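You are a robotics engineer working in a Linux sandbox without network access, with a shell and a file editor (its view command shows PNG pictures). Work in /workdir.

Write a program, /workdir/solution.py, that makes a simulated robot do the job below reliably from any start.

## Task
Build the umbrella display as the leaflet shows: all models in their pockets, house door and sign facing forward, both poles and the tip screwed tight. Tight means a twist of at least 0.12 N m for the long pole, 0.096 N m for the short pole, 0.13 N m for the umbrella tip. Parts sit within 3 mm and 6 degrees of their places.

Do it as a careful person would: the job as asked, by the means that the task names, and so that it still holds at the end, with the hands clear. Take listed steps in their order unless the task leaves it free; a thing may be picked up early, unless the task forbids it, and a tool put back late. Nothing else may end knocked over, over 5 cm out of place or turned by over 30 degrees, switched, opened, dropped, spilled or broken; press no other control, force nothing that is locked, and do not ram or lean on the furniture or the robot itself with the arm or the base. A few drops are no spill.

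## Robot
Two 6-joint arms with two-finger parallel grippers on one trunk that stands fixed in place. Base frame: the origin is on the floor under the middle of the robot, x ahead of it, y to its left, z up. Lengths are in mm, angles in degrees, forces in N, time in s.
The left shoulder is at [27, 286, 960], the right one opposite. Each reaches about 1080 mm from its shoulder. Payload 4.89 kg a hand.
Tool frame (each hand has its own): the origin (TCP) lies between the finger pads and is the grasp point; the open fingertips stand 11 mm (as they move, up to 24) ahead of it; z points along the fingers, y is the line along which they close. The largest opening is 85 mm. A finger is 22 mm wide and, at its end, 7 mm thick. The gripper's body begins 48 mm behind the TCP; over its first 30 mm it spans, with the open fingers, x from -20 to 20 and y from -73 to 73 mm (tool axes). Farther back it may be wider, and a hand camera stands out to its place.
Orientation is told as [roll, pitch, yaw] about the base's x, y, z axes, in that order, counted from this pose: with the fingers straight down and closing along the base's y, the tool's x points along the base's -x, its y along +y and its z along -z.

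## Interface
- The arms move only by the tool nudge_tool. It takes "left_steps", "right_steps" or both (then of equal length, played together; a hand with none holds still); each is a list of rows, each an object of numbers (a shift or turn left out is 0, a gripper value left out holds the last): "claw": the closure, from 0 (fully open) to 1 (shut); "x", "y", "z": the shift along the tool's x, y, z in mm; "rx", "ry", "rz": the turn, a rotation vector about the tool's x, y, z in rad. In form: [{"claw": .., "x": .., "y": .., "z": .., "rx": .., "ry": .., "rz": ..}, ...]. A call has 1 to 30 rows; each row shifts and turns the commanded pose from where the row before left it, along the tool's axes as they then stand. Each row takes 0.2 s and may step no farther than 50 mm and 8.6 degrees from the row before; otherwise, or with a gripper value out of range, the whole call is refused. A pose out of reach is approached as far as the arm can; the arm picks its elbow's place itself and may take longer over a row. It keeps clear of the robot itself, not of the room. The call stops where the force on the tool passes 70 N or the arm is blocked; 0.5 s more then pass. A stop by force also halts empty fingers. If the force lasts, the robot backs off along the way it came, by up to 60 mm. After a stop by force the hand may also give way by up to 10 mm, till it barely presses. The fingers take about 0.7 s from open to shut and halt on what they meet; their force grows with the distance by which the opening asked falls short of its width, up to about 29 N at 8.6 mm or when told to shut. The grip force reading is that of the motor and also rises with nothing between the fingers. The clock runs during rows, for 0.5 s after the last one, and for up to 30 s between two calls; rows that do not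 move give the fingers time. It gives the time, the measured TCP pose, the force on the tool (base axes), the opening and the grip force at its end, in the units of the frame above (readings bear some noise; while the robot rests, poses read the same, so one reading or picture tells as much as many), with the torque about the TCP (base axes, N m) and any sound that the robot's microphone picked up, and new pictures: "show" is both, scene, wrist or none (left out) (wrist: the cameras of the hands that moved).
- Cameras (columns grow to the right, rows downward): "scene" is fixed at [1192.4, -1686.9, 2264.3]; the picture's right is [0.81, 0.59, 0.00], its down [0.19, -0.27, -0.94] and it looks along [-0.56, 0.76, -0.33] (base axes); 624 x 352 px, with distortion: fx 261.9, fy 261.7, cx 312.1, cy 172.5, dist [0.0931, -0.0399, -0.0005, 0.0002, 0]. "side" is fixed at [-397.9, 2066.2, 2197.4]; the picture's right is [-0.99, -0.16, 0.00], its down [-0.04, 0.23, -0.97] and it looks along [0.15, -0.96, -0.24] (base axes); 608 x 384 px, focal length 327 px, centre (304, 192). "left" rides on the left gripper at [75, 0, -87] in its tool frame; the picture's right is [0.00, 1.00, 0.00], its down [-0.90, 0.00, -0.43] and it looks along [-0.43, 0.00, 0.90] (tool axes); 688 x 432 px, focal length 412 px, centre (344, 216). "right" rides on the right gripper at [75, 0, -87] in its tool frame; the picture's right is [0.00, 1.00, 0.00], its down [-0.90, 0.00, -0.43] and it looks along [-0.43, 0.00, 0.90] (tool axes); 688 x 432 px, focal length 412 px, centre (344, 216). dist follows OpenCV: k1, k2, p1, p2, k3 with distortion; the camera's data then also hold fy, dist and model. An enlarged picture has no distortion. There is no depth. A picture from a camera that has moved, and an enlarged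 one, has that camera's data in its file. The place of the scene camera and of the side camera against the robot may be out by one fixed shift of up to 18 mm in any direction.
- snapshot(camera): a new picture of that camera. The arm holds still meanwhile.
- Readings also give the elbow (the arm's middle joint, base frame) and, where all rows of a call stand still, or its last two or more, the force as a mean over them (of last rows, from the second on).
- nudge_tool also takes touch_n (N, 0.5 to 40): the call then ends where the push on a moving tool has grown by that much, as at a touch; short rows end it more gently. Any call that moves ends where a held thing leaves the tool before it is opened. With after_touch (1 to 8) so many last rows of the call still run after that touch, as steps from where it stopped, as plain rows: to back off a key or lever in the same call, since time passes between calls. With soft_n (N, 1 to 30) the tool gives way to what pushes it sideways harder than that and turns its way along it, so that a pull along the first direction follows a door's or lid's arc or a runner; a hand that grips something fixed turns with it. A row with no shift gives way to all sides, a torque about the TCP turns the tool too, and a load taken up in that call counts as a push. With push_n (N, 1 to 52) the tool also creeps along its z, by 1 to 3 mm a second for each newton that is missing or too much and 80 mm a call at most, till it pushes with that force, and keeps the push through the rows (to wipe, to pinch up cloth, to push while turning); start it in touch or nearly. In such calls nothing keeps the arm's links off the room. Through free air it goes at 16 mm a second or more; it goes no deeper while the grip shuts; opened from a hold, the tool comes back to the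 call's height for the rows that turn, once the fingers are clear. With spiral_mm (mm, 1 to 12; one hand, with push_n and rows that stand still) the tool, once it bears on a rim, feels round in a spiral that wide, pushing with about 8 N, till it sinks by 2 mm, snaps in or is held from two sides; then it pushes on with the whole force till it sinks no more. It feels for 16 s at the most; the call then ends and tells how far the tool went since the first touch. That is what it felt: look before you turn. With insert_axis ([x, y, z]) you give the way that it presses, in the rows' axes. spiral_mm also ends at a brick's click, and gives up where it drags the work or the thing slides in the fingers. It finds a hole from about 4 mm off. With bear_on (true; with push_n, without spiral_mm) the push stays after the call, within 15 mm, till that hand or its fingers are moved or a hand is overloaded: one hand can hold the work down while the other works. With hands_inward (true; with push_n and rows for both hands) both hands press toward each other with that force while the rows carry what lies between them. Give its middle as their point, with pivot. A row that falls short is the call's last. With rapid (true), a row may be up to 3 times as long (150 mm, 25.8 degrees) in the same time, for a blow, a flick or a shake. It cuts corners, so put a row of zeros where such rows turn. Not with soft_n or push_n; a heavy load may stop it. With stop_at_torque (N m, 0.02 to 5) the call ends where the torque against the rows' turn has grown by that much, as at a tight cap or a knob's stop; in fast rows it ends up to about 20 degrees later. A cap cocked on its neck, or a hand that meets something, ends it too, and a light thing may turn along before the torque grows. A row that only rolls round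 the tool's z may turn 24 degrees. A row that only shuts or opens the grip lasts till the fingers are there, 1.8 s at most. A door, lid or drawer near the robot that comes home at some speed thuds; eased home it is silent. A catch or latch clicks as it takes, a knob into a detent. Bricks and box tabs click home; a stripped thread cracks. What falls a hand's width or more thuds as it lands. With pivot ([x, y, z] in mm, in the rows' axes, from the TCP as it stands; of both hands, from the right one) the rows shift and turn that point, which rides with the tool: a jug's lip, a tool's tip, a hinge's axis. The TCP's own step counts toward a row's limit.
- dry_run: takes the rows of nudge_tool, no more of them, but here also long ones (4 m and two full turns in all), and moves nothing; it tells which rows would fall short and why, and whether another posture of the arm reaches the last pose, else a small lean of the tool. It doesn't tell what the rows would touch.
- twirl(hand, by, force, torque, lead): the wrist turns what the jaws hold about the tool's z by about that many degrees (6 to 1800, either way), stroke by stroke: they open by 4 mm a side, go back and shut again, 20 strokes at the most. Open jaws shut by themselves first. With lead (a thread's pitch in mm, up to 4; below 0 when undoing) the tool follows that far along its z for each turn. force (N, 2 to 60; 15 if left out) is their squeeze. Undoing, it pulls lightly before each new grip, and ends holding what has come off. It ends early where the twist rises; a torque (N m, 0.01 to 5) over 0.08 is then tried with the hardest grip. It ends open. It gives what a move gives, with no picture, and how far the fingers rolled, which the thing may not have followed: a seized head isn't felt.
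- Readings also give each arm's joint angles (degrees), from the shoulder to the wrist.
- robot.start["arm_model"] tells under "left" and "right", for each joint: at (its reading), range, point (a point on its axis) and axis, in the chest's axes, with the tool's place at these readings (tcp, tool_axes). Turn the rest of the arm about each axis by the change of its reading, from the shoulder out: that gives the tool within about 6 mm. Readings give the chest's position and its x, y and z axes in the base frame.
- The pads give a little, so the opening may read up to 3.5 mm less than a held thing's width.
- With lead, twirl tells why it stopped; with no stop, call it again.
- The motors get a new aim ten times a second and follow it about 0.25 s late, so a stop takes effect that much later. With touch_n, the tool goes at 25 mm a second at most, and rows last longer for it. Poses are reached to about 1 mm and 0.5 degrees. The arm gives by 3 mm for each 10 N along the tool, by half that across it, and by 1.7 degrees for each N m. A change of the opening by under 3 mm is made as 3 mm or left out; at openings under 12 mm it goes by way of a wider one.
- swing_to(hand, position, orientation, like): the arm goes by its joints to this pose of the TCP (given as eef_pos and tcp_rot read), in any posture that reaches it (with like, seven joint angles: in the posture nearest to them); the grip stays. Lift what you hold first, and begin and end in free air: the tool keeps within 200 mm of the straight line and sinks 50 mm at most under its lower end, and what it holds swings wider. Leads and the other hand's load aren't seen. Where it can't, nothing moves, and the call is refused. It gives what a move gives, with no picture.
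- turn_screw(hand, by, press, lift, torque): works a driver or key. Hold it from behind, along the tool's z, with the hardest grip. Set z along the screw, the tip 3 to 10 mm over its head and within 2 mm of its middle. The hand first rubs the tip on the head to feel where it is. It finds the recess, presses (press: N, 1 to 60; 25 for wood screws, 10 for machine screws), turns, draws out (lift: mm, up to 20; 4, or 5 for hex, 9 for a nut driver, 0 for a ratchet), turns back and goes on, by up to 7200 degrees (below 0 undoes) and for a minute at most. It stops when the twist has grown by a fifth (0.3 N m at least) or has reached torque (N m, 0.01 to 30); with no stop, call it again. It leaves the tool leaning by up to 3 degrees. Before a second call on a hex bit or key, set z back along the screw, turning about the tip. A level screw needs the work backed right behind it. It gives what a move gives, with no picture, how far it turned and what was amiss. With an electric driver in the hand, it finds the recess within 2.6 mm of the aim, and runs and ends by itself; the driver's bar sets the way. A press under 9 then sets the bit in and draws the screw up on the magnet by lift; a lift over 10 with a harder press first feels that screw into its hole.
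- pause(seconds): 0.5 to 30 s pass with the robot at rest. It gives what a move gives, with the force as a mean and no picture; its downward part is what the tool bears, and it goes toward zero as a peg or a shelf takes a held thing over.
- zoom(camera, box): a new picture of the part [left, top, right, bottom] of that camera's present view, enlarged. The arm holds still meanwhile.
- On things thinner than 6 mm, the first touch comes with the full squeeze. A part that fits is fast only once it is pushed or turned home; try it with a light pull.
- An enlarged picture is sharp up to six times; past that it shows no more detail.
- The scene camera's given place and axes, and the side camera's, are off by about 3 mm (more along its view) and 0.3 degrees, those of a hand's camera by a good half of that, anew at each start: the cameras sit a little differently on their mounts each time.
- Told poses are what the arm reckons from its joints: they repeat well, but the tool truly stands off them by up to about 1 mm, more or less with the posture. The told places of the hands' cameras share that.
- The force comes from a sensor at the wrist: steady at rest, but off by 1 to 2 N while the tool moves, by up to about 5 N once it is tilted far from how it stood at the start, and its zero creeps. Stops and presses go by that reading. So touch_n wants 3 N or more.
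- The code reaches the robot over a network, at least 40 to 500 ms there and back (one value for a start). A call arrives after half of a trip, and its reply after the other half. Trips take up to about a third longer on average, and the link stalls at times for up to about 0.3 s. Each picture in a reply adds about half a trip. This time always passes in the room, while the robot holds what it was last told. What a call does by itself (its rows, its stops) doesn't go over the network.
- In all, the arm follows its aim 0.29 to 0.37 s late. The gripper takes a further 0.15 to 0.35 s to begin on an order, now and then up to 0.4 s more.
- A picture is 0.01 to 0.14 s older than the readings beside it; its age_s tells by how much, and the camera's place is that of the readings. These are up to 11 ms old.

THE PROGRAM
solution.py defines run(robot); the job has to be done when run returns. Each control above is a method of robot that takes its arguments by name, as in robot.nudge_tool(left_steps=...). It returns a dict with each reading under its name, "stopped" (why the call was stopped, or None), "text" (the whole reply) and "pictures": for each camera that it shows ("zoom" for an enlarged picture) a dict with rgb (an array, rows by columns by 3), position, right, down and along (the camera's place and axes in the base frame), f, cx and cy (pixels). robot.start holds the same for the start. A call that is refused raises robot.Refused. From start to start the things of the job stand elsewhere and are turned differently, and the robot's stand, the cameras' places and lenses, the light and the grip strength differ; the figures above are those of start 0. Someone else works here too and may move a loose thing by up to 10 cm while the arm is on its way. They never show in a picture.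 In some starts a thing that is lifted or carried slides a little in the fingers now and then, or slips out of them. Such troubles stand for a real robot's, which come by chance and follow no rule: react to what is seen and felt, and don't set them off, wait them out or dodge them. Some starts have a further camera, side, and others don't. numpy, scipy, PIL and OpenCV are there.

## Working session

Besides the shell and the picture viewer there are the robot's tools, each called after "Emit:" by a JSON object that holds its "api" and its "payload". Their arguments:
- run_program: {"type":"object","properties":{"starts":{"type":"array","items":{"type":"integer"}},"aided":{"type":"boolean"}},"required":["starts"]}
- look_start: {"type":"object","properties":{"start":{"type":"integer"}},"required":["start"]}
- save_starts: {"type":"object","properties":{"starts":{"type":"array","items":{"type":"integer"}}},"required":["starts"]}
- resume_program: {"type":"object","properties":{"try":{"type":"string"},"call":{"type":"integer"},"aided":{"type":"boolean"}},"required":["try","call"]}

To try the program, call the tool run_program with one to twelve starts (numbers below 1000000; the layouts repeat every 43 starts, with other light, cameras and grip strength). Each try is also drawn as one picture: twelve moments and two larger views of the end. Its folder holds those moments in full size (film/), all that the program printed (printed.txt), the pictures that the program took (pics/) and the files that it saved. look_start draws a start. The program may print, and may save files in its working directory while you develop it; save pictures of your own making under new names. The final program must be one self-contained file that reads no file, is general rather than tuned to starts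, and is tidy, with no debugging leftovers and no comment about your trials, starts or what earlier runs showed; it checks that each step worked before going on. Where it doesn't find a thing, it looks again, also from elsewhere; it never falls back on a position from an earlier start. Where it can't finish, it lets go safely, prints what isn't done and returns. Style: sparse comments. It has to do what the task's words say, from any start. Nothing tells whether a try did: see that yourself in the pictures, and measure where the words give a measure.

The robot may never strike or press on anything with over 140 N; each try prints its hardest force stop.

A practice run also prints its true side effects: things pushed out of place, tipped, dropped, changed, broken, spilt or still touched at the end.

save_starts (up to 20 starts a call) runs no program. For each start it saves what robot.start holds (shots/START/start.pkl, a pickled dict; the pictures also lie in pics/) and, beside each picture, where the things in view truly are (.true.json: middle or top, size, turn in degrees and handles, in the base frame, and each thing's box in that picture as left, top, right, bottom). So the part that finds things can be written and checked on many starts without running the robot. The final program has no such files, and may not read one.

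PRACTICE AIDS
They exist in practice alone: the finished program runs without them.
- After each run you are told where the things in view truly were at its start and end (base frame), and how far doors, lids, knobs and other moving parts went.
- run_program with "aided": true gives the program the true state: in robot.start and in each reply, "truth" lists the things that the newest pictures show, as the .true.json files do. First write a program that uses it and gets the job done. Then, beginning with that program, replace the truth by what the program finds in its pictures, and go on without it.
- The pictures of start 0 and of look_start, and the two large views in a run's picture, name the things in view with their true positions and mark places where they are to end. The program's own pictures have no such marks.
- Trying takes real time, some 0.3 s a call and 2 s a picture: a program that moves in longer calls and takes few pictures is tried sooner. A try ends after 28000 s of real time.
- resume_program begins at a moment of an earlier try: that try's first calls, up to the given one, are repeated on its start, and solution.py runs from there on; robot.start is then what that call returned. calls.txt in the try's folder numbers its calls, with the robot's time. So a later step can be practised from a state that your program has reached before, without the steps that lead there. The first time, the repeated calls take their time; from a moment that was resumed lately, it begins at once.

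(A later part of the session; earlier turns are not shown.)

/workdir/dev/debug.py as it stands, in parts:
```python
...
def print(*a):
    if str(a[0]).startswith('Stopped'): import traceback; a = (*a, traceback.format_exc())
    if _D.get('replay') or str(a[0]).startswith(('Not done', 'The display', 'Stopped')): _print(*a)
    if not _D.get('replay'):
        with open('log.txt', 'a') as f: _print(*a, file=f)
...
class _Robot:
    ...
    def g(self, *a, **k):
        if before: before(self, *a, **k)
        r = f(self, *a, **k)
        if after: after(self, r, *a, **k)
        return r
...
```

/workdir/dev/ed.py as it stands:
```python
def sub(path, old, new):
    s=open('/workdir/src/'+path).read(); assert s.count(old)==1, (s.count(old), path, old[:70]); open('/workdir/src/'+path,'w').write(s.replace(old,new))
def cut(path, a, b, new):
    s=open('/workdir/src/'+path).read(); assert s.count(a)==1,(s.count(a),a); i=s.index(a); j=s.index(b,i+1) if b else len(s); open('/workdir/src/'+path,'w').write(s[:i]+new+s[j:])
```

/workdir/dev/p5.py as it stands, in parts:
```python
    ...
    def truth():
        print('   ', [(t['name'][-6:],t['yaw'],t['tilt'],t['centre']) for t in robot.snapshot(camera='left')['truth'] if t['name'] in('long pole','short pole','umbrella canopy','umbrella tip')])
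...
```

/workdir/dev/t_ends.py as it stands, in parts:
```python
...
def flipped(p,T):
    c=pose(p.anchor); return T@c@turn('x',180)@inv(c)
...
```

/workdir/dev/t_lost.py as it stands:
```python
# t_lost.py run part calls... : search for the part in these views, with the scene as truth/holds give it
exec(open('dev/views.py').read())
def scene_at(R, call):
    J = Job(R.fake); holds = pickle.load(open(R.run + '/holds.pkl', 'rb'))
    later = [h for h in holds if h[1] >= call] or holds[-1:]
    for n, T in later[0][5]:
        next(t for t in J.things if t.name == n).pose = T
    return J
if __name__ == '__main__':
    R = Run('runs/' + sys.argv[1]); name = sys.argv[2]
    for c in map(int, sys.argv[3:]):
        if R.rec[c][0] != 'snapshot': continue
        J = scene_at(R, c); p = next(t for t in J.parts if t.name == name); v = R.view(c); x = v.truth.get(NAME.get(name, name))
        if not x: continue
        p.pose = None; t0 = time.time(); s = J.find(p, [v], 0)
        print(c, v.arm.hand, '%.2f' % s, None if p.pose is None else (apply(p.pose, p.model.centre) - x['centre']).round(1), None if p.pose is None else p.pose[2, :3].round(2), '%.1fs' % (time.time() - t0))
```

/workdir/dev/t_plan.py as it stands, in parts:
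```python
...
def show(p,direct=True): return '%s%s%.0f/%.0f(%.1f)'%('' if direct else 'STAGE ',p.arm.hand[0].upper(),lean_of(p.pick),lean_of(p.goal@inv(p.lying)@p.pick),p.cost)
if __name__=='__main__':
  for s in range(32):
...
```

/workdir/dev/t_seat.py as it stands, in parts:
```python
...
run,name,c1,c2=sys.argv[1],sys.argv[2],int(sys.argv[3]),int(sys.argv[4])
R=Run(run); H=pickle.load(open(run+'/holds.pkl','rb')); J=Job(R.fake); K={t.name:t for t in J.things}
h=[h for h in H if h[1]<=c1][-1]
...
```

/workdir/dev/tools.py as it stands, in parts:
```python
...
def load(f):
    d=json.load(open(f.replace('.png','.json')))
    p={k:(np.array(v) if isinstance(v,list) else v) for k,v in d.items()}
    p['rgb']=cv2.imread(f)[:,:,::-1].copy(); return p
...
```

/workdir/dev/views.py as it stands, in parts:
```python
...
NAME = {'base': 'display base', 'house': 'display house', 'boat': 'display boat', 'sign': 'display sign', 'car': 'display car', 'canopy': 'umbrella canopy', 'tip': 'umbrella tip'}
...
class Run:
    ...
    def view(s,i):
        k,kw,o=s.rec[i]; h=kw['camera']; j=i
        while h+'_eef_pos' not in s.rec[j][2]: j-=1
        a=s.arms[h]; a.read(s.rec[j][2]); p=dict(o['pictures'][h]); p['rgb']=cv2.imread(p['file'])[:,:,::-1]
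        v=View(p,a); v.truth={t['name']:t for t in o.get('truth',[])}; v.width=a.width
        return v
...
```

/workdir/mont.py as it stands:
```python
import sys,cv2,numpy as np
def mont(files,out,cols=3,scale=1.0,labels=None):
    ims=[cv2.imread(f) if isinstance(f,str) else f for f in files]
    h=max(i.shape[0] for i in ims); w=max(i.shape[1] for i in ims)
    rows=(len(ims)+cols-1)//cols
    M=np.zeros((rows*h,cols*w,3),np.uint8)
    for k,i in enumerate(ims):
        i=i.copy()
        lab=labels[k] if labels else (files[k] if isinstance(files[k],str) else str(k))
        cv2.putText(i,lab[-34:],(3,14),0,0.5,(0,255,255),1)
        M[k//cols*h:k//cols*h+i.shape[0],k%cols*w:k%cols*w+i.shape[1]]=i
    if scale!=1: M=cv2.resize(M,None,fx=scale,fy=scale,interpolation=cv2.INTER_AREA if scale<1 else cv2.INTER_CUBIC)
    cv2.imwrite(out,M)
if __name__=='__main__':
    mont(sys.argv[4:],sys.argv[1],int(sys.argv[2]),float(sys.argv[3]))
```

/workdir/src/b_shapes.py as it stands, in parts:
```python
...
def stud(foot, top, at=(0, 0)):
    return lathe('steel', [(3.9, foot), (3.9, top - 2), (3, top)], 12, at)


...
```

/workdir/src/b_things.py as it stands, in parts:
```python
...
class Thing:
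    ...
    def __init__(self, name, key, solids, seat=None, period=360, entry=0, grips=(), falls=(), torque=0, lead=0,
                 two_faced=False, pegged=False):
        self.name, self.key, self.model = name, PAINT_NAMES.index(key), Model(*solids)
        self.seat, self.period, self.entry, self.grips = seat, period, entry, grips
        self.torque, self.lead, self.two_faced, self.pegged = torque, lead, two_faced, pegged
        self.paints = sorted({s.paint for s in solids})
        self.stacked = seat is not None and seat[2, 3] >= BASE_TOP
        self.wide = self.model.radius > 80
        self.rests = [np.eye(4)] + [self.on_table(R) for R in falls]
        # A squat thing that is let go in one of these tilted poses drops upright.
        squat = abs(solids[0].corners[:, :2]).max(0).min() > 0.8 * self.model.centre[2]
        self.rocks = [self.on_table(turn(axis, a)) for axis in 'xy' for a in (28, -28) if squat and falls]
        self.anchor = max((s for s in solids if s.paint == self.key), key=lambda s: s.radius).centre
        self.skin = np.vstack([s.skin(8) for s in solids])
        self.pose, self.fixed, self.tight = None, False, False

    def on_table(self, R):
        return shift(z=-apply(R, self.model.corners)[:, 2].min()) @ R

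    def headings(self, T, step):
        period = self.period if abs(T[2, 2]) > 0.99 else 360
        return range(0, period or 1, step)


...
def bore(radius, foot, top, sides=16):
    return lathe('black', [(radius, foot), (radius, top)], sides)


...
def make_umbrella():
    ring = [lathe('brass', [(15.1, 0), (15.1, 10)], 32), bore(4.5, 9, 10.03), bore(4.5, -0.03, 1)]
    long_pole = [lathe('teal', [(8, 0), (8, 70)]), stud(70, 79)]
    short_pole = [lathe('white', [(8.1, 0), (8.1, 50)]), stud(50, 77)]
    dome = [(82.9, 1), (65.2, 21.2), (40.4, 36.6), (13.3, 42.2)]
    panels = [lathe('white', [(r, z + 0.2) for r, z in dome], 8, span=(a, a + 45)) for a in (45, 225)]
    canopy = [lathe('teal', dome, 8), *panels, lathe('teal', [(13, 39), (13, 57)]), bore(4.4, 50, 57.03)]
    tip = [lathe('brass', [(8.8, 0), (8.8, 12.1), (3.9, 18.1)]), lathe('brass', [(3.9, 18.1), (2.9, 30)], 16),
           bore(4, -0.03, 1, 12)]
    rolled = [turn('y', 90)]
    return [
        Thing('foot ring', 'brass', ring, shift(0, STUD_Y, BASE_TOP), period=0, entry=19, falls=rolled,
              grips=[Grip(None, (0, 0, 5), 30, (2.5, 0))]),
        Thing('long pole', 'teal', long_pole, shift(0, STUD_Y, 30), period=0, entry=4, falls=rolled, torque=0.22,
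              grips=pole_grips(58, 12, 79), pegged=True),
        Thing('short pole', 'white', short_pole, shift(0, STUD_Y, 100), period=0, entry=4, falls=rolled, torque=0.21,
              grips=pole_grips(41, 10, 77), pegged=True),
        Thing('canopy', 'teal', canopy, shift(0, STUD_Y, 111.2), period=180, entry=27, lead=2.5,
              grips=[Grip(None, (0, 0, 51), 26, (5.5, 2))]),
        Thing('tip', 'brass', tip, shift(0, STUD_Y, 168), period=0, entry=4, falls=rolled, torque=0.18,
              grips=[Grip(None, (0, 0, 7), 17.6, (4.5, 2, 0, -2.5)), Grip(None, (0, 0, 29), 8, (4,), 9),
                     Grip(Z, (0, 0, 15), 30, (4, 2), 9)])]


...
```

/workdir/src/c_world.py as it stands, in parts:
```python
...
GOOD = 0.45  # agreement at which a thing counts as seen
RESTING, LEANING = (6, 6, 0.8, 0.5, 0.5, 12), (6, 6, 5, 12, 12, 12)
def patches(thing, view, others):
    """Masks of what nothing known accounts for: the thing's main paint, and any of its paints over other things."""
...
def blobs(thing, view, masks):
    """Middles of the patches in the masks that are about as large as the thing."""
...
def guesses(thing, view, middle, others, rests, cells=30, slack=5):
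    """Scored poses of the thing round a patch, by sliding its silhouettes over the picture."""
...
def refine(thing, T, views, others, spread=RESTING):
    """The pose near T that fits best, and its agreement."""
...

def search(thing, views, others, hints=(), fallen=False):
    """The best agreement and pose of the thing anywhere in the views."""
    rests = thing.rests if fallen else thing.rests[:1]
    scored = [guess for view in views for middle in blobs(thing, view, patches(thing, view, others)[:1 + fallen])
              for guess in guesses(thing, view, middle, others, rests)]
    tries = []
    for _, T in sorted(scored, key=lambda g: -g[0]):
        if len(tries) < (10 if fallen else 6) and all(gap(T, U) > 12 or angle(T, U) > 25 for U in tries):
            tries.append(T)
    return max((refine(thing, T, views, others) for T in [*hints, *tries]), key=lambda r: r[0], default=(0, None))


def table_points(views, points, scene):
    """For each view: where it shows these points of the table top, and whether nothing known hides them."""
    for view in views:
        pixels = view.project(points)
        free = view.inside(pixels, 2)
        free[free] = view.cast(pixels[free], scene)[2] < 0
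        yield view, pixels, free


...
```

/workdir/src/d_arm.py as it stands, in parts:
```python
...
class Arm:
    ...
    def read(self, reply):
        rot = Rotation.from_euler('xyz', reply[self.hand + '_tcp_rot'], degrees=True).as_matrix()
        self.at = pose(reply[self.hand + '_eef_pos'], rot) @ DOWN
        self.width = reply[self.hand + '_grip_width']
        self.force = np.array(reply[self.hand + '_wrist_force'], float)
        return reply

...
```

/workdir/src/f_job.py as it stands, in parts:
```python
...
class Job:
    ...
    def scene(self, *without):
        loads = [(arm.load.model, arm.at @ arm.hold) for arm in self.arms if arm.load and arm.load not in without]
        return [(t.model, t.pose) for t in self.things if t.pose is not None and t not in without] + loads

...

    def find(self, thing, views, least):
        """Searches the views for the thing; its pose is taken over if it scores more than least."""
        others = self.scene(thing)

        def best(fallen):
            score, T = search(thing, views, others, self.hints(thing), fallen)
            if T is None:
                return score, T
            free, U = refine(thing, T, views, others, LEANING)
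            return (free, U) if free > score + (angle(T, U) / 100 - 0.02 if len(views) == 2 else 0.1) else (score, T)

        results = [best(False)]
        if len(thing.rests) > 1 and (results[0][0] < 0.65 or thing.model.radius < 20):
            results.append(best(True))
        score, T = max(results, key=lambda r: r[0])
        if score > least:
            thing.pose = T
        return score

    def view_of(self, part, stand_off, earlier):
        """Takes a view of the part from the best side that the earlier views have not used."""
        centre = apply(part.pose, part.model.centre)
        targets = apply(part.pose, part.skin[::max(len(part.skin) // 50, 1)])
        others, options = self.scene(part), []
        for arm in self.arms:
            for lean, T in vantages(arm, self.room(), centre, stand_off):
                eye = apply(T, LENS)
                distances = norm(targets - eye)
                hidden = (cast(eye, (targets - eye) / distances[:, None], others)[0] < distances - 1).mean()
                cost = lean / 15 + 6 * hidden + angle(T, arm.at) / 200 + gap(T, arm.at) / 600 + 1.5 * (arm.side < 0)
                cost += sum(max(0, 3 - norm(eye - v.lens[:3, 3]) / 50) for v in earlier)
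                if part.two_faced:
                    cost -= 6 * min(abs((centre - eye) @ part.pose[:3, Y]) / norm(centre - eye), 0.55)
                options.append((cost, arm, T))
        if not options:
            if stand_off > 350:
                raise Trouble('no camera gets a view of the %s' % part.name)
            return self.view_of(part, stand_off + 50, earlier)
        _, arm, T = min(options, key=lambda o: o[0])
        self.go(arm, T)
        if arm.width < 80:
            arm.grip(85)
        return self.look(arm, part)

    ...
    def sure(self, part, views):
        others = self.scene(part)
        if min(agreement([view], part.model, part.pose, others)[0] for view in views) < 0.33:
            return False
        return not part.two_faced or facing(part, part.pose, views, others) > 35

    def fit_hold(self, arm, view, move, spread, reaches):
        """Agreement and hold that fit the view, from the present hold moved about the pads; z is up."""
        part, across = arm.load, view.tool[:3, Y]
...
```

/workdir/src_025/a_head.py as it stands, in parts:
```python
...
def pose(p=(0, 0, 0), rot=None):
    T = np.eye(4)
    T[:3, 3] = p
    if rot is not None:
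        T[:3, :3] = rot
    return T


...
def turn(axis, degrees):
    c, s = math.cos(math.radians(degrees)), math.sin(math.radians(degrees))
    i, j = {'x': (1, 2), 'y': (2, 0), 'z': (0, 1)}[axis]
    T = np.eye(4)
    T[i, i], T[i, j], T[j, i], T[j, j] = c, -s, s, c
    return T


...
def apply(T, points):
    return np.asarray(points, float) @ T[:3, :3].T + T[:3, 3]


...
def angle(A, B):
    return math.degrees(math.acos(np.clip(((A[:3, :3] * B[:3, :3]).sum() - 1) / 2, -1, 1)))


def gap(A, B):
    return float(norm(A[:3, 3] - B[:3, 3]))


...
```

```bash
cd /workdir && cp -r src src_027 && cat dev/views.py dev/t_ends.py dev/ov.py dev/t_crop.py; for s in 89 90 93 95 97; do echo "== $s"; tail -n 25 runs/027_start$s/log.txt | cut -c1-170; done
```

```text
exec(open('/workdir/dev/replay.py').read())
from types import SimpleNamespace as NS
import re
NAME = {'base': 'display base', 'house': 'display house', 'boat': 'display boat', 'sign': 'display sign', 'car': 'display car', 'canopy': 'umbrella canopy', 'tip': 'umbrella tip'}
def tw(T): return np.r_[T[:3,3],np.degrees(untwist(T)[3:])].round(2)
class Run:
    def __init__(s,run):
        s.run=run; s.fake=Fake(run); s.rec=s.fake.rec
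        s.arms={h:Arm(s.fake,h) for h in('left','right')}
        snaps=[(kw['camera'],o['pictures'][kw['camera']]['file']) for k,kw,o in s.rec if k=='snapshot'][:8]
        for h,a in s.arms.items():
            a.table_colour=np.median([cv2.imread(f)[:300:4,::4,::-1] for c,f in snaps if c==h],axis=(0,1,2))
        for m in re.finditer(r'calibrated (\w+) \[([^\]]*)\]',open(run+'/log.txt').read()):
            v=np.array(m.group(2).split(),float); s.arms[m.group(1)].lens_fix=twist(np.r_[v[:3],np.radians(v[3:])])
    def view(s,i):
        k,kw,o=s.rec[i]; h=kw['camera']; j=i
        while h+'_eef_pos' not in s.rec[j][2]: j-=1
        a=s.arms[h]; a.read(s.rec[j][2]); p=dict(o['pictures'][h]); p['rgb']=cv2.imread(p['file'])[:,:,::-1]
        v=View(p,a); v.truth={t['name']:t for t in o.get('truth',[])}; v.width=a.width
        return v
def crop(im,v,c,r=70,k=3):
    u=v.size-1-v.project(c); x,y=np.clip(u,r,v.size-r).astype(int)
    return im[(y-r)*k:(y+r)*k,(x-r)*k:(x+r)*k]
exec(open('dev/t_lost.py').read().split("if __name__")[0])
def flipped(p,T):
    c=pose(p.anchor); return T@c@turn('x',180)@inv(c)
for a in sys.argv[1:]:
    s,c,name=a.split(':'); R=Run('runs/027_start'+s); c=int(c); J=scene_at(R,c); p=next(t for t in J.parts if t.name.startswith(name)); v=R.view(c); x=v.truth[NAME.get(p.name,p.name)]
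    p.pose=None; sc=J.find(p,[v],0); others=J.scene(p); out=[]
    for T in (p.pose,flipped(p,p.pose)):
        s_,U=refine(p,T,[v],others); pts,n,t,cl,d=trace(v,[(p.model,U)],others,1.2); z=apply(inv(U),pts)[:,2]; st=z>p.anchor[2]*2+1
        px,_=window(v,p.model,U,56); _,paint,own=v.cast(px,[(p.model,U)]); k=PAINT_NAMES.index('steel'); hsv=cv2.cvtColor(v.colour,cv2.COLOR_RGB2HSV)[v.index(px[paint==k])]
        out.append('%.2f err %.0f stud edges %d clear %.2f steel %.2f'%(s_,norm(apply(U,p.model.centre)-x['centre']),st.sum(),cl[st].mean(),v.paints[k][v.index(px[paint==k])].mean()))
    print(a,'%.2f'%sc,out)
# ov.py cols scale run:call ... : montage of the overlays nearest after these calls
import cv2, numpy as np, sys, glob, os
sys.path.insert(0,'/workdir')
from mont import mont
ims=[]; names=[]
for a in sys.argv[3:]:
    r,c=a.split(':'); r=r if '_' in r else os.environ.get('R','027')+'_start'+r
    fs=sorted((int(os.path.basename(f)[1:-4]),f) for f in glob.glob('/workdir/runs/%s/o*.jpg'%r))
    n,f=next((x for x in fs if x[0]>=int(c)),fs[-1]); ims.append(cv2.imread(f)); names.append('%s:%d'%(r[9:],n))
mont(ims,'/workdir/pics/m.png',int(sys.argv[1]),float(sys.argv[2]),names)
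# t_crop.py part radius run:call ... : enlarged crops round the part's true place
exec(open('dev/views.py').read())
ims=[]; name=sys.argv[1]; r=int(sys.argv[2])
for a in sys.argv[3:]:
    run,c=a.split(':'); run=run if '_' in run else os.environ.get('R','027')+'_start'+run; R=Run('runs/'+run); v=R.view(int(c)); p=np.array(v.truth[NAME.get(name,name)]['centre'])
    ims.append(cv2.resize(crop(np.ascontiguousarray(v.rgb[::-1,::-1,::-1]),v,p,r,1),(330,330),interpolation=cv2.INTER_CUBIC))
mont(ims,'pics/m.png',4,1,sys.argv[3:])
== 89
[517]   find1 0.97 l [619.9 335.5 740.4] off [ 281.2 -111.1    0.4   89. ] err [ 0.  -0.5  1.4] yaw 0 tilt 0/0
[520]   find2 0.93 l [620.3 335.9 741.2] off [ 281.6 -110.4    0.2   88.9] err [ 0.4 -0.2  2.2] yaw 0 tilt 0/0
[520]   plan canopy left cost 0.2 grip None 26 open 41 lean 0/0 goal [640.37  55.01 851.4 ]
[532]   took canopy width 25.2
[534]     sound thud
[534]   DROP canopy at [  22.36 -107.37  200.49]
canopy: dropped on purpose
[537]   find1 0.11 l [513.1  32.2 740. ] off [ 130.2 -111.7    0.    89.7] err [-13.9 -19.8 -26. ] yaw 80 tilt 0/20
[539]   find1 0.00 l [513.1  32.2 740. ] off [ 130.1 -111.8    0.    89.6] err [-13.9 -19.8 -26. ] yaw 80 tilt 0/20
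[542]   find1 0.01 l [513.1  32.2 740. ] off [ 129.9 -111.1    0.    89.7] err [-13.9 -19.8 -26. ] yaw 80 tilt 0/20
[544]   find1 0.07 l [513.1  32.2 740. ] off [ 130.  -112.     0.1   89.6] err [-13.9 -19.8 -26. ] yaw 80 tilt 0/20
[560]   find8 0.02 r None off None 
[572]   find6 0.13 r None off None 
[584]   find6 0.03 r None off None 
canopy: the canopy was not found
[600]   find8 0.11 r None off None 
[612]   find6 0.13 r None off None 
[624]   find6 0.12 r None off None 
canopy: the canopy was not found
[640]   find8 0.03 r None off None 
[652]   find6 0.09 r None off None 
[664]   find6 0.02 r None off None 
canopy: the canopy was not found
[664] FAILED canopy cpu 199
Not done: canopy, tip
== 90
[782]   find1 0.97 l [795.7 372.9 739.9] off [ 225.5 -111.3    0.2    7.8] err [-0.4  0.   0.9] yaw -0 tilt 0/0
[784]   find2 0.95 l [795.4 373.4 739.7] off [ 225.9 -111.5    0.6    7.8] err [-0.6  0.2  0.7] yaw -0 tilt 1/0
[784]   plan canopy left cost 0.2 grip None 26 open 41 lean 0/0 goal [738.83 154.87 851.39]
[797]   took canopy width 26.0
[799]   hold stayed 0.98 same -0.1 q 0.97 est-true [ 0.2 -0.4 -0.8] tilt 0/0 off [-111.   102.3   49.3]
[801]   DROP canopy at [  0.37  21.09 180.04]
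canopy: dropped on purpose
[805]   find1 0.05 l [739.5 154.2 760. ] off [  1.5 -91.1   0.1  89.8] err [ -84.5 -112.8   19. ] yaw 70 tilt 0/174
[807]   find1 0.16 l [739.5 154.2 760. ] off [  1.1 -91.3   0.   89.8] err [ -84.5 -112.8   19. ] yaw 70 tilt 0/174
[810]   find1 0.01 l [739.5 154.2 760. ] off [  1.5 -91.1   0.   89.8] err [ -84.5 -112.8   19. ] yaw 70 tilt 0/174
[812]   find1 0.01 l [739.5 154.2 760. ] off [  1.5 -91.1   0.1  89.9] err [ -84.5 -112.8   19. ] yaw 70 tilt 0/174
[828]   find8 0.05 r None off None 
[840]   find6 0.05 r None off None 
[852]   find6 0.01 r None off None 
canopy: the canopy was not found
[868]   find8 0.05 r None off None 
[880]   find6 0.05 r None off None 
[892]   find6 0.01 r None off None 
canopy: the canopy was not found
[908]   find8 0.05 r None off None 
[920]   find6 0.05 r None off None 
[932]   find6 0.01 r None off None 
canopy: the canopy was not found
[932] FAILED canopy cpu 356
Not done: car, canopy, tip
== 93
[780]   find1 0.96 l [771.5 346.7 740.2] off [ 243.5 -111.3    0.3   78.2] err [ 0.4 -1.2  1.2] yaw 0 tilt 0/0
[782]   find2 0.96 l [771.  347.2 741.1] off [ 244.1 -109.7    0.2   78.2] err [ 0.1 -0.8  2.1] yaw 0 tilt 0/0
[782]   plan canopy left cost 0.3 grip None 26 open 41 lean 0/0 goal [790.34 103.98 851.12]
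[795]   took canopy width 25.2
[797]     sound thud
[797]   DROP canopy at [  25.62 -110.08  201.93]
canopy: dropped on purpose
[800]   find1 0.07 l [660.3  78.  740. ] off [ 133.4 -110.9    0.1   89.7] err [-18.7  23.  -27. ] yaw 70 tilt 0/21
[803]   find1 0.05 l [660.3  78.  740. ] off [ 133.5 -111.3    0.1   89.8] err [-18.7  23.  -27. ] yaw 70 tilt 0/21
[806]   find1 0.11 l [660.3  78.  740. ] off [ 133.4 -111.2    0.    89.8] err [-18.7  23.  -27. ] yaw 70 tilt 0/21
[808]   find1 0.03 l [660.3  78.  740. ] off [ 133.5 -111.8    0.    89.8] err [-18.7  23.  -27. ] yaw 70 tilt 0/21
[824]   find8 0.09 r None off None 
[836]   find6 0.12 r None off None 
[848]   find6 0.11 r None off None 
canopy: the canopy was not found
[864]   find8 0.08 r None off None 
[876]   find6 0.15 r None off None 
[888]   find6 0.12 r None off None 
canopy: the canopy was not found
[904]   find8 0.08 r None off None 
[916]   find6 0.14 r None off None 
[928]   find6 0.01 r None off None 
canopy: the canopy was not found
[928] FAILED canopy cpu 358
Not done: canopy, tip
== 95
[650] == canopy
[652]   find1 0.90 l [597.4 385.2 739.7] off [ 249.  -111.6    0.4   88.9] err [ 0.2 -0.7  0.7] yaw -0 tilt 0/0
[654]   find2 0.89 l [596.5 385.5 740.9] off [ 249.2 -110.2    0.2   88.8] err [-0.6 -0.5  1.9] yaw -0 tilt 0/0
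[654]   plan canopy left cost 0.3 grip None 26 open 41 lean 0/0 goal [689.52 154.38 851.27]
[667]   took canopy width 25.1
[669]   DROP canopy at [   3.17 -105.01  154.01]
canopy: dropped on purpose
[673]   find1 0.09 l [564.5 151.3 740. ] off [ 126.1 -111.8    0.    89.9] err [-12.5  -6.7 -25. ] yaw 73 tilt 0/21
[676]   find1 0.01 l [564.5 151.3 740. ] off [ 126.1 -110.8    0.1   90. ] err [-12.5  -6.7 -25. ] yaw 73 tilt 0/21
[678]   find1 0.08 l [564.5 151.3 740. ] off [ 126.  -111.1    0.1   89.9] err [-12.5  -6.7 -25. ] yaw 73 tilt 0/21
[680]   find1 0.04 l [564.5 151.3 740. ] off [ 126.  -111.3    0.1   89.8] err [-12.5  -6.7 -25. ] yaw 73 tilt 0/21
[696]   find8 0.09 r None off None 
[708]   find6 0.16 r None off None 
[720]   find6 0.15 r None off None 
canopy: the canopy was not found
[736]   find8 0.09 r None off None 
[748]   find6 0.13 r None off None 
[760]   find6 0.16 r None off None 
canopy: the canopy was not found
[776]   find8 0.09 r None off None 
[788]   find6 0.14 r None off None 
[800]   find6 0.13 r None off None 
canopy: the canopy was not found
[800] FAILED canopy cpu 274
Not done: canopy, tip
== 97
[621]   find1 0.64 l [598.8  10.4 749.5] off [243.3 -19.5   0.1   0. ] err [-0.3  0.3  9. ] yaw 0 tilt 0/180
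[623]   find2 0.59 l [598.9  10.3 749.3] off [243.1 -19.6   0.    0. ] err [-0.1  0.3  8.8] yaw 0 tilt 0/180
[623]   plan long pole left cost 0.0 grip None 16 open 31 lean 0/0 goal [793.44 156.12 774.58]
[634]   took long pole width 15.8
[636]   hold stayed 0.98 same -0.3 q 0.57 est-true [ 0.3  0.5 -9.3] tilt 0/180 off [ 1.7  5.  30.3]
[639]   hold stayed 0.84 same -0.1 q 0.58 est-true [ 0.1 -0.1 -9.2] tilt 0/180 off [ 0.7  1.2 18. ]
long pole: the arm fell short
[643]   hold stayed 0.99 same -0.0 q 0.57 est-true [ 0.1  0.9 -9.2] tilt 0/180 off [ 148.5 -189.    -4.9]
[649]   find1 0.62 l [599.9   8.7 749.5] off [243.1 -19.5   0.    0. ] err [-0.1  0.6  9. ] yaw 0 tilt 0/180
[651]   find2 0.57 l [599.7   8.8 750. ] off [243.6 -19.2   0.1   0. ] err [-0.3  0.8  9.5] yaw 0 tilt 0/180
[651]   plan long pole left cost 0.0 grip None 16 open 31 lean 0/0 goal [792.78 157.41 774.53]
[661]   took long pole width 15.8
[663]   hold stayed 0.96 same 0.6 q 0.55 est-true [ 1.4  0.5 -9.9] tilt 0/180 off [-3.9  1.6 28.7]
[666]   hold stayed 0.88 same 0.1 q 0.61 est-true [ 0.5  0.5 -9.4] tilt 0/180 off [-0.   0.8 18.1]
long pole: the arm fell short
[670]   hold stayed 0.99 same -0.3 q 0.58 est-true [ 0.9  0.8 -9.8] tilt 0/180 off [ 148.4 -188.8   -3.3]
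[676]   find1 0.55 l [598.2   7.  750.2] off [242.7 -20.4   0.1   0. ] err [-0.9  0.9  9.7] yaw 0 tilt 0/180
[678]   find2 0.55 l [598.5   7.  749.5] off [244.5 -19.8   0.1   0. ] err [-0.5  0.9  9. ] yaw 0 tilt 0/180
[678]   plan long pole left cost 0.0 grip None 16 open 31 lean 0/0 goal [792.22 156.07 774.93]
[689]   took long pole width 15.8
[691]   hold stayed 0.98 same 0.1 q 0.55 est-true [ 0.   0.1 -9.4] tilt 1/179 off [-2.2  1.  28.2]
long pole: the long pole met something above its place
[696]   hold stayed 0.98 same -0.1 q 0.54 est-true [-0.2  0.4 -9.8] tilt 0/180 off [ 147.1 -189.    -5.1]
[699] FAILED long pole cpu 281
Not done: long pole, short pole, canopy, tip
```

```bash
cd /workdir && cat dev/drops.py; python dev/drops.py runs/02[0-6]_* 2>&1 | tail -60
```

```text
# one line per forced drop: where it landed, calls till installed, troubles
import re,sys,collections
for run in sys.argv[1:]:
    txt=open(run+'/log.txt').read(); print('##',run)
    for m in re.finditer(r'\[ *(\d+)\] == ([a-z ]+)\n(.*?)\[ *(\d+)\] (INSTALLED|FAILED)',txt,re.S):
        a,name,body,b,res=m.groups(); n=int(b)-int(a)
        tr=collections.Counter(x for x in re.findall(r'^[a-z ]+: (.*)$',body,re.M) if 'purpose' not in x)
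        if res=='FAILED' or tr or 'DRAG' in body or n>(130 if 'pole' in name or name=='tip' else 85):
            print('  ',name,a,b,res,'takes',body.count('took'),'drags',body.count('DRAG'),'; '.join('%dx %s'%(v,k.replace('the '+name,'it')[:44]) for k,v in tr.items()))
Traceback (most recent call last):
  File "/workdir/dev/drops.py", line 4, in <module>
    txt=open(run+'/log.txt').read(); print('##',run)
        ~~~~^^^^^^^^^^^^^^^^
FileNotFoundError: [Errno 2] No such file or directory: 'runs/020_start0/log.txt'
```

```bash
cd /workdir && grep -h 'slipped\|leaves the tool\|left the\|thud' runs/02[1-6]_*/log.txt | cut -c1-110 | sed 's/\[ *[0-9]*\]//' | cut -c1-70 | sort | uniq -c | sort -rn | head -40; for f in runs/02[1-6]_*/log.txt; do awk -v f=$f '/== /{p=$0} /stopped:.*(slip|left|out of)/{print f, p}' $f; done | sed 's/\[ *[0-9]*\]//' | awk '{print $3,$4}' | sort | uniq -c
```

```text
      6      stopped: stopped in row 5 (left hand): the held thing left the to
      6      sound thud
      5      stopped: stopped in row 4 (left hand): the held thing left the to
      3      stopped: stopped in row 8 (left hand): the held thing left the to
      2 tip: stopped in row 5 (left hand): the held thing left the tool; the c
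      2 foot ring: stopped in row 11 (left hand): the held thing left the tool
      2 car: stopped in row 5 (left hand): the held thing left the tool; the c
      2 car: stopped in row 4 (left hand): the held thing left the tool; the c
      2      stopped: stopped in row 9 (left hand): the held thing left the to
      2      stopped: stopped in row 7 (left hand): the held thing left the to
      2      stopped: stopped in row 11 (left hand): the held thing left the t
      1 tip: stopped in row 4 (left hand): the held thing left the tool; the c
      1 tip: stopped in row 24 (left hand): the held thing left the tool; the 
      1 sign: stopped in row 5 (left hand): the held thing left the tool; the 
      1 sign: stopped in row 4 (left hand): the held thing left the tool; the 
      1 sign: stopped in row 10 (left hand): the held thing left the tool; the
      1 long pole: stopped in row 7 (left hand): the held thing left the tool;
      1 long pole: stopped in row 4 (left hand): the held thing left the tool;
      1 long pole: stopped in row 11 (right hand): the held thing left the too
      1 house: stopped in row 28 (left hand): the held thing left the tool; th
      1 house: stopped in row 18 (left hand): the held thing left the tool; th
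      1 foot ring: stopped in row 9 (left hand): the held thing left the tool;
      1 foot ring: stopped in row 8 (left hand): the held thing left the tool;
      1 car: stopped in row 7 (left hand): the held thing left the tool; the c
      1 car: stopped in row 6 (left hand): the held thing left the tool; the c
      1 canopy: stopped in row 9 (left hand): the held thing left the tool; th
      1 canopy: stopped in row 8 (left hand): the held thing left the tool; th
      1 boat: stopped in row 8 (left hand): the held thing left the tool; the 
      1 boat: stopped in row 5 (left hand): the held thing left the tool; the 
      1 boat: stopped in row 13 (left hand): the held thing left the tool; the
      1      stopped: stopped in row 6 (left hand): the held thing left the to
      1      stopped: stopped in row 28 (left hand): the held thing left the t
      1      stopped: stopped in row 24 (left hand): the held thing left the t
      1      stopped: stopped in row 18 (left hand): the held thing left the t
      1      stopped: stopped in row 13 (left hand): the held thing left the t
      1      stopped: stopped in row 11 (right hand): the held thing left the 
      1      stopped: stopped in row 10 (left hand): the held thing left the t
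      3 boat 
      2 canopy 
      6 car 
      4 foot ring
      2 house 
      3 long pole
      3 sign 
      4 tip 
```

```bash
cd /workdir && cat > /tmp/e1.py <<'EOF'
exec(open('/workdir/dev/ed.py').read())
sub('b_things.py', '''        self.anchor = max(''', '''        # Propped up by its neighbours, it may lie at any tilt.
        self.props = [self.on_table(turn('y', tilt) @ turn('z', spin)) for tilt in range(0, 181, 20)
                      for spin in np.linspace(0, period, 1 + int(period / 22 * math.sin(math.radians(tilt))), False)]
        self.anchor = max(''')
sub('b_things.py', '''    def headings(self, T, step):''', '''    def flipped(self, T):
        """T with the thing's ends changed round."""
        return T @ pose(self.anchor) @ turn('x', 180) @ pose(-self.anchor)

    def headings(self, T, step):''')
sub('b_things.py', "stud(70, 79)]", "stud(70, 79), bore(4, -0.03, 1, 12)]")
sub('b_things.py', "stud(50, 77)]", "stud(50, 77), bore(4, -0.03, 1, 12)]")
cut('c_world.py', 'def search(', 'def table_points', '''def search(thing, views, others, hints=(), rests=(np.eye(4),), spread=RESTING):
    """The best agreement and pose of the thing anywhere in the views, lying in one of these ways."""
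    fallen = len(rests) > 1
    scored = [guess for view in views for middle in blobs(thing, view, patches(thing, view, others)[:1 + fallen])
              for guess in guesses(thing, view, middle, others, rests)]
    tries = []
    for _, T in sorted(scored, key=lambda g: -g[0]):
        if len(tries) < (10 if fallen else 6) and all(gap(T, U) > 12 or angle(T, U) > 25 for U in tries):
            tries.append(T)
    return best_of(*(refine(thing, T, views, others, spread) for T in [*hints, *tries]))


def best_of(*finds):
    return max(finds, key=lambda find: find[0], default=(0, None))


''')
cut('f_job.py', '    def find(self', '    def view_of', '''    def find(self, thing, views, least):
        """Searches the views for the thing, upright first; its pose is taken over if it scores more than least."""
        others, hints = self.scene(thing), self.hints(thing)

        def loosened(score, T):
            if T is None:
                return score, T
            free, U = refine(thing, T, views, others, LEANING)
            return (free, U) if free > score + (angle(T, U) / 100 - 0.02 if len(views) == 2 else 0.1) else (score, T)

        score, T = loosened(*search(thing, views, others, hints))
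        if len(thing.rests) > 1 and (score < 0.65 or T[2, 2] < 0.95 or thing.model.radius < 20):
            score, T = best_of((score, T), loosened(*search(thing, views, others, hints, thing.rests)))
        if score < GOOD and thing is self.current:
            propped, U = loosened(*search(thing, views, others, (), thing.props, LEANING))
            score, T = best_of((score, T), (propped - 0.05, U))
        if score > 0 and thing.torque and T[2, 2] < 0.85:
            score, T = best_of((score, T), loosened(*refine(thing, thing.flipped(T), views, others)))
        if score > least:
            thing.pose = T
        return score

''')
sub('f_job.py', '''            return False
        return not part.two_faced or''', '''            return False
        if part.torque and part.pose[2, 2] < 0.85:
            ends = [refine(part, T, views, others)[0] for T in (part.pose, part.flipped(part.pose))]
            return ends[0] > ends[1] + 0.03
        return not part.two_faced or''')
EOF
python /tmp/e1.py && ./build.sh && cat > dev/t_lost.py <<'EOF'
# t_lost.py run part calls... : search for the part in these views, with the scene as truth/holds give it
exec(open('dev/views.py').read())
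def scene_at(R, call):
    J = Job(R.fake); holds = pickle.load(open(R.run + '/holds.pkl', 'rb'))
    later = [h for h in holds if h[1] >= call] or holds[-1:]
    for n, T in later[0][5]:
        next(t for t in J.things if t.name == n).pose = T
    return J
if __name__ == '__main__':
    R = Run('runs/' + sys.argv[1]); name = sys.argv[2]
    for a in sys.argv[3:]:
        cs = [int(c) for c in a.split('-')]; cs = [c for c in range(cs[0], cs[-1] + 1) if R.rec[c][0] == 'snapshot']
        if not cs: continue
        J = scene_at(R, cs[0]); p = next(t for t in J.parts if t.name == name); vs = [R.view(c) for c in cs]
        x = next((v.truth[NAME.get(name, name)] for v in vs if NAME.get(name, name) in v.truth), None)
        if not x: print(a, 'not in view'); continue
        p.pose = None; J.current = p; t0 = time.time(); s = J.find(p, vs, 0)
        print(a, len(vs), '%.2f' % s, None if p.pose is None else ((apply(p.pose, p.model.centre) - x['centre']).round(1), round(math.degrees(math.acos(p.pose[2, 2]))), x['tilt']), '%.1fs' % (time.time() - t0))
EOF
(python dev/t_lost.py 027_start89 canopy 537 539 542 544 545-560 561-572; python dev/t_lost.py 027_start93 canopy 800 803 806 808 809-824 ) > /tmp/a.txt 2>&1 &
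(python dev/t_lost.py 027_start95 canopy 673 676 678 680 681-696; python dev/t_lost.py 027_start90 canopy 805 807 810 812 813-828 ) > /tmp/b.txt 2>&1; wait; cat /tmp/a.txt /tmp/b.txt; sed -n '/== car/,/FAILED car/p' runs/027_start90/log.txt | head -24 | cut -c1-140; grep -n 'DROP' runs/027_start9[37]/log.txt
```

```text
537 1 0.87 (array([0.2, 0.2, 1.1]), 21, 20) 5.4s
539 1 0.79 (array([0.2, 0.4, 1.9]), 20, 20) 5.2s
542 1 0.83 (array([0.2, 0.5, 0.8]), 20, 20) 9.5s
544 1 0.89 (array([0.2, 0.7, 1.5]), 20, 20) 8.4s
545-560 8 0.85 (array([-0.4,  0. ,  1.7]), 21, 20) 32.5s
561-572 6 0.10 (array([15.9, -8.4, -6. ]), 0, 20) 15.3s
800 1 0.81 (array([ 0.1, -1.1,  0.8]), 20, 21) 5.6s
803 1 0.90 (array([-0.2, -0.8,  0.9]), 21, 21) 9.1s
806 1 0.87 (array([ 0. , -0.9,  0.2]), 21, 21) 5.1s
808 1 0.90 (array([ 0.5, -1. ,  1. ]), 21, 21) 6.2s
809-824 8 0.79 (array([ 1. , -0.8,  1.5]), 20, 21) 36.8s
673 1 0.87 (array([-0.1, -0.2,  0.7]), 21, 21) 7.1s
676 1 0.82 (array([-0.5, -0.3,  1.1]), 21, 21) 9.4s
678 1 0.87 (array([ 0.3, -0.1, -0.5]), 21, 21) 7.8s
680 1 0.15 (array([-13.8, -54.3,  29.9]), 85, 21) 9.1s
681-696 8 0.69 (array([ 2. , -2.4, -1. ]), 21, 21) 42.6s
805 1 0.63 (array([ 0.5,  1.6, -1.9]), 175, 174) 2.2s
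807 1 0.16 (array([ 13.2, -41.2,  55.9]), 82, 174) 2.7s
810 1 0.25 (array([-50.6,  13.1,  55.6]), 80, 174) 3.5s
812 1 0.25 (array([ -6.1, -53.1,  56.1]), 79, 174) 4.6s
813-828 8 0.05 (array([56.7, -8. , -1. ]), 0, 174) 14.6s
[221] == car
[223]   find1 0.73 l [577.4 -68.4 740. ] off [252.3 -15.4   0.2 176.5] err [0.3 0.6 1. ] yaw 1 tilt 0/0
[225]   find2 0.68 l [577.2 -68.4 740.4] off [252.4 -14.9   0.7 176.7] err [0.1 0.7 1.5] yaw 0 tilt 1/0
[225]   plan car left cost 0.8 grip 1 26 open 41 lean 0/0 goal [694.12 155.3  755.19]
[239]   took car width 26.0
[241]   DROP car at [ 36.45 -38.72  80.1 ]
car: dropped on purpose
[245]   find1 0.01 l [681.5 118.8 760. ] off [38.8  5.1  0.1 89.8] err [-64.5  82.8   4. ] yaw -107 tilt 0/12
[247]   find1 0.10 l [681.5 118.8 760. ] off [38.6  5.   0.1 89.8] err [-64.5  82.8   4. ] yaw -107 tilt 0/12
[249]   find1 0.17 l [681.5 118.8 760. ] off [38.7  5.2  0.  89.9] err [-64.5  82.8   4. ] yaw -107 tilt 0/12
[252]   find1 0.13 l [681.5 118.8 760. ] off [38.3  4.9  0.1 89.9] err [-64.5  82.8   4. ] yaw -107 tilt 0/12
[268]   find8 0.00 r None off None 
[280]   find6 0.00 r None off None 
[292]   find6 0.00 r None off None 
car: the car was not found
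[308]   find8 0.00 r None off None 
[320]   find6 0.00 r None off None 
[332]   find6 0.01 r None off None 
car: the car was not found
[348]   find8 0.00 r None off None 
[360]   find6 0.00 r None off None 
[372]   find6 0.10 r None off None 
car: the car was not found
[372] FAILED car cpu 169
runs/027_start93/log.txt:8:[ 47]   DROP house at [ 27.18 -47.47  62.22]
runs/027_start93/log.txt:26:[ 98]   DROP boat at [52.7  33.1  51.14]
runs/027_start93/log.txt:43:[151]   DROP sign at [ -1.99 -85.95  41.96]
runs/027_start93/log.txt:69:[236]   DROP car at [ 59.59 -23.38  81.25]
runs/027_start93/log.txt:92:[308]   DROP foot ring at [ 0.12 20.66 78.45]
runs/027_start93/log.txt:113:[385]   DROP long pole at [ 48.62  48.09 109.47]
runs/027_start93/log.txt:134:[458]   DROP short pole at [ -0.89  20.35 131.96]
runs/027_start93/log.txt:260:[797]   DROP canopy at [  25.62 -110.08  201.93]
runs/027_start97/log.txt:8:[ 49]   DROP house at [ 1.28 13.16 60.98]
runs/027_start97/log.txt:26:[ 99]   DROP boat at [57.7  11.21 43.27]
runs/027_start97/log.txt:43:[152]   DROP sign at [ -0.36 -69.58  41.18]
runs/027_start97/log.txt:66:[231]   DROP car at [ 39.23 -45.04  80.64]
runs/027_start97/log.txt:83:[283]   DROP foot ring at [-5.25  0.71 82.74]
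runs/027_start97/log.txt:101:[340]   DROP long pole at [ 0.33 18.27 76.37]
```

```bash
cd /workdir && (python dev/t_lost.py 027_start90 car 245 247 249 252 253-268 269-280 281-292;  python dev/t_lost.py 027_start97 'long pole' 344 345 346 347 348 349 350 351 352 353 354 355 356 357 ) > /tmp/a.txt 2>&1 &
(cd /workdir; python dev/t_lost.py 027_start93 'short pole' 461 462 463 464 465 466 467 468 469 470 471 472 473 474 475 476 477 478 479 480 ) > /tmp/b.txt 2>&1; wait; cat /tmp/a.txt /tmp/b.txt; for s in 86 91 96; do echo; echo $s; grep -A9 'DROP .* pole' runs/027_start$s/log.txt | grep 'find\|DROP' | cut -c1-130; done
```

```text
245 1 0.67 (array([ 0.7, -1.4, -0.8]), 12, 12) 4.4s
247 1 0.56 (array([ 0.1, -1.8, -2.6]), 12, 12) 4.5s
249 1 0.67 (array([-0.6, -2.6, -8.6]), 10, 12) 4.2s
252 1 0.53 (array([ 0.7, -0.3, -1.1]), 10, 12) 4.5s
253-268 8 0.44 (array([ 1.1,  2.3, -2.4]), 12, 12) 27.6s
269-280 6 0.55 (array([-1.5, -0.2, -1.9]), 13, 12) 12.8s
281-292 6 0.40 (array([ 0.2, -1.2, -0.1]), 12, 12) 10.1s
344 1 0.87 (array([-0.2, -0. ,  1.8]), 58, 58) 2.2s
346 1 0.63 (array([ -8.5,  -2.7, -24.1]), 76, 58) 1.0s
349 1 0.58 (array([  6.6,  -6.8, -30.1]), 90, 58) 1.0s
351 1 0.60 (array([-19.6,  -3.8, -30. ]), 90, 58) 1.1s
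353 1 0.89 (array([ 2.6,  0.8, -2. ]), 63, 58) 2.1s
355 1 0.55 (array([ 0.2,  4.6, -1.7]), 23, 58) 0.9s
357 1 0.85 (array([ 0.4, -0.7, -0.8]), 59, 58) 2.4s
462 1 0.57 (array([ 10.2, -22.2, -24.5]), 0, 0) 1.2s
464 1 0.55 (array([-11.1,  -7. , -23. ]), 6, 0) 1.2s
467 1 0.45 (array([ -0.6,  16.7, -24.5]), 0, 0) 1.0s
469 1 0.49 (array([ 12.5,   2.5, -24.5]), 13, 0) 1.8s
471 1 0.53 (array([ 10.9, -14.9, -26.2]), 8, 0) 2.2s
473 1 0.43 (array([-13.6,   0.1, -24.5]), 0, 0) 2.7s
476 1 0.38 (array([  0.7,  11.6, -24.5]), 9, 0) 2.1s
478 1 0.56 (array([ 29.2,   8.9, -54.8]), 90, 0) 0.9s
480 1 0.59 (array([-298.2,  346.4,  -74.8]), 90, 0) 0.7s

86
[373]   DROP long pole at [-0.03 21.52 60.23]
[377]   find1 0.93 l [943.   26.5 748.2] off [171.3 -22.8  90.    0. ] err [ 2.8 -1.7  0.2] yaw 0 tilt 90/90
[379]   find1 0.84 l [942.3  26.9 747.8] off [170.6 -23.2  90.1   0. ] err [ 2.2 -1.4 -0.2] yaw 0 tilt 90/90
[381]   find2 0.94 l [940.5  28.2 749.7] off [168.3 -21.3  89.7   0. ] err [0.2 0.  2. ] yaw 0 tilt 90/90
[404]   find1 0.97 l [555.5  64.7 748.9] off [242.9 -21.1  89.8   0. ] err [0.4 0.2 1.1] yaw 0 tilt 90/90
[406]   find2 0.96 l [555.5  64.7 749.4] off [242.8 -20.6  89.7   0. ] err [0.4 0.2 1.6] yaw 0 tilt 90/90
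[572]   DROP short pole at [ 25.62  23.63 127.56]
[576]   find1 0.24 l [795.4  80.  760. ] off [ 25.7 -81.1   0.1   0. ] err [245.4 297.   50.5] yaw 0 tilt 0/90
[578]   find1 0.31 l [795.4  80.  760. ] off [ 25.6 -80.7   0.    0. ] err [245.4 297.   50.5] yaw 0 tilt 0/90
[580]   find1 0.73 l [ 540.6 -208.2  748. ] off [401.2 -92.2  90.    0. ] err [ 10.4 -24.2   0. ] yaw 0 tilt 90/90
[582]   find1 0.70 l [ 543.8 -207.3  748.1] off [398.4 -92.1  90.    0. ] err [ 14.1 -23.    0.1] yaw 0 tilt 90/90
[584]   find2 0.74 l [ 544.3 -207.1  749.4] off [398.  -90.7  90.2   0. ] err [ 14.6 -22.8   1.3] yaw 0 tilt 90/90

91
[361]   DROP long pole at [ 0.5  19.96 93.89]
[365]   find1 0.90 l [801.3 133.9 781.3] off [ 31.1  10.9 100.    0. ] err [ 3.3 -8.3 -4.6] yaw 0 tilt 80/72
[367]   find2 0.81 l [797.8 131.1 788.8] off [ 27.7  18.5 108.    0. ] err [ 2.2 -9.3 -2.4] yaw 0 tilt 72/72

96
[453]   DROP long pole at [-0.18 19.34 60.32]
[457]   find1 0.50 l [ 696.2 -206.   747.8] off [215.6 -23.   90.    0. ] err [ 3.9 10.8 -0.2] yaw 0 tilt 90/90
[459]   find1 0.87 l [ 696.1 -207.   747.1] off [217.4 -23.2  90.    0. ] err [ 3.5  9.9 -0.9] yaw 0 tilt 90/90
[462]   find2 0.78 l [ 695.  -207.9  749.2] off [218.  -21.7  90.    0. ] err [2.4 8.9 1.2] yaw 0 tilt 90/90
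```

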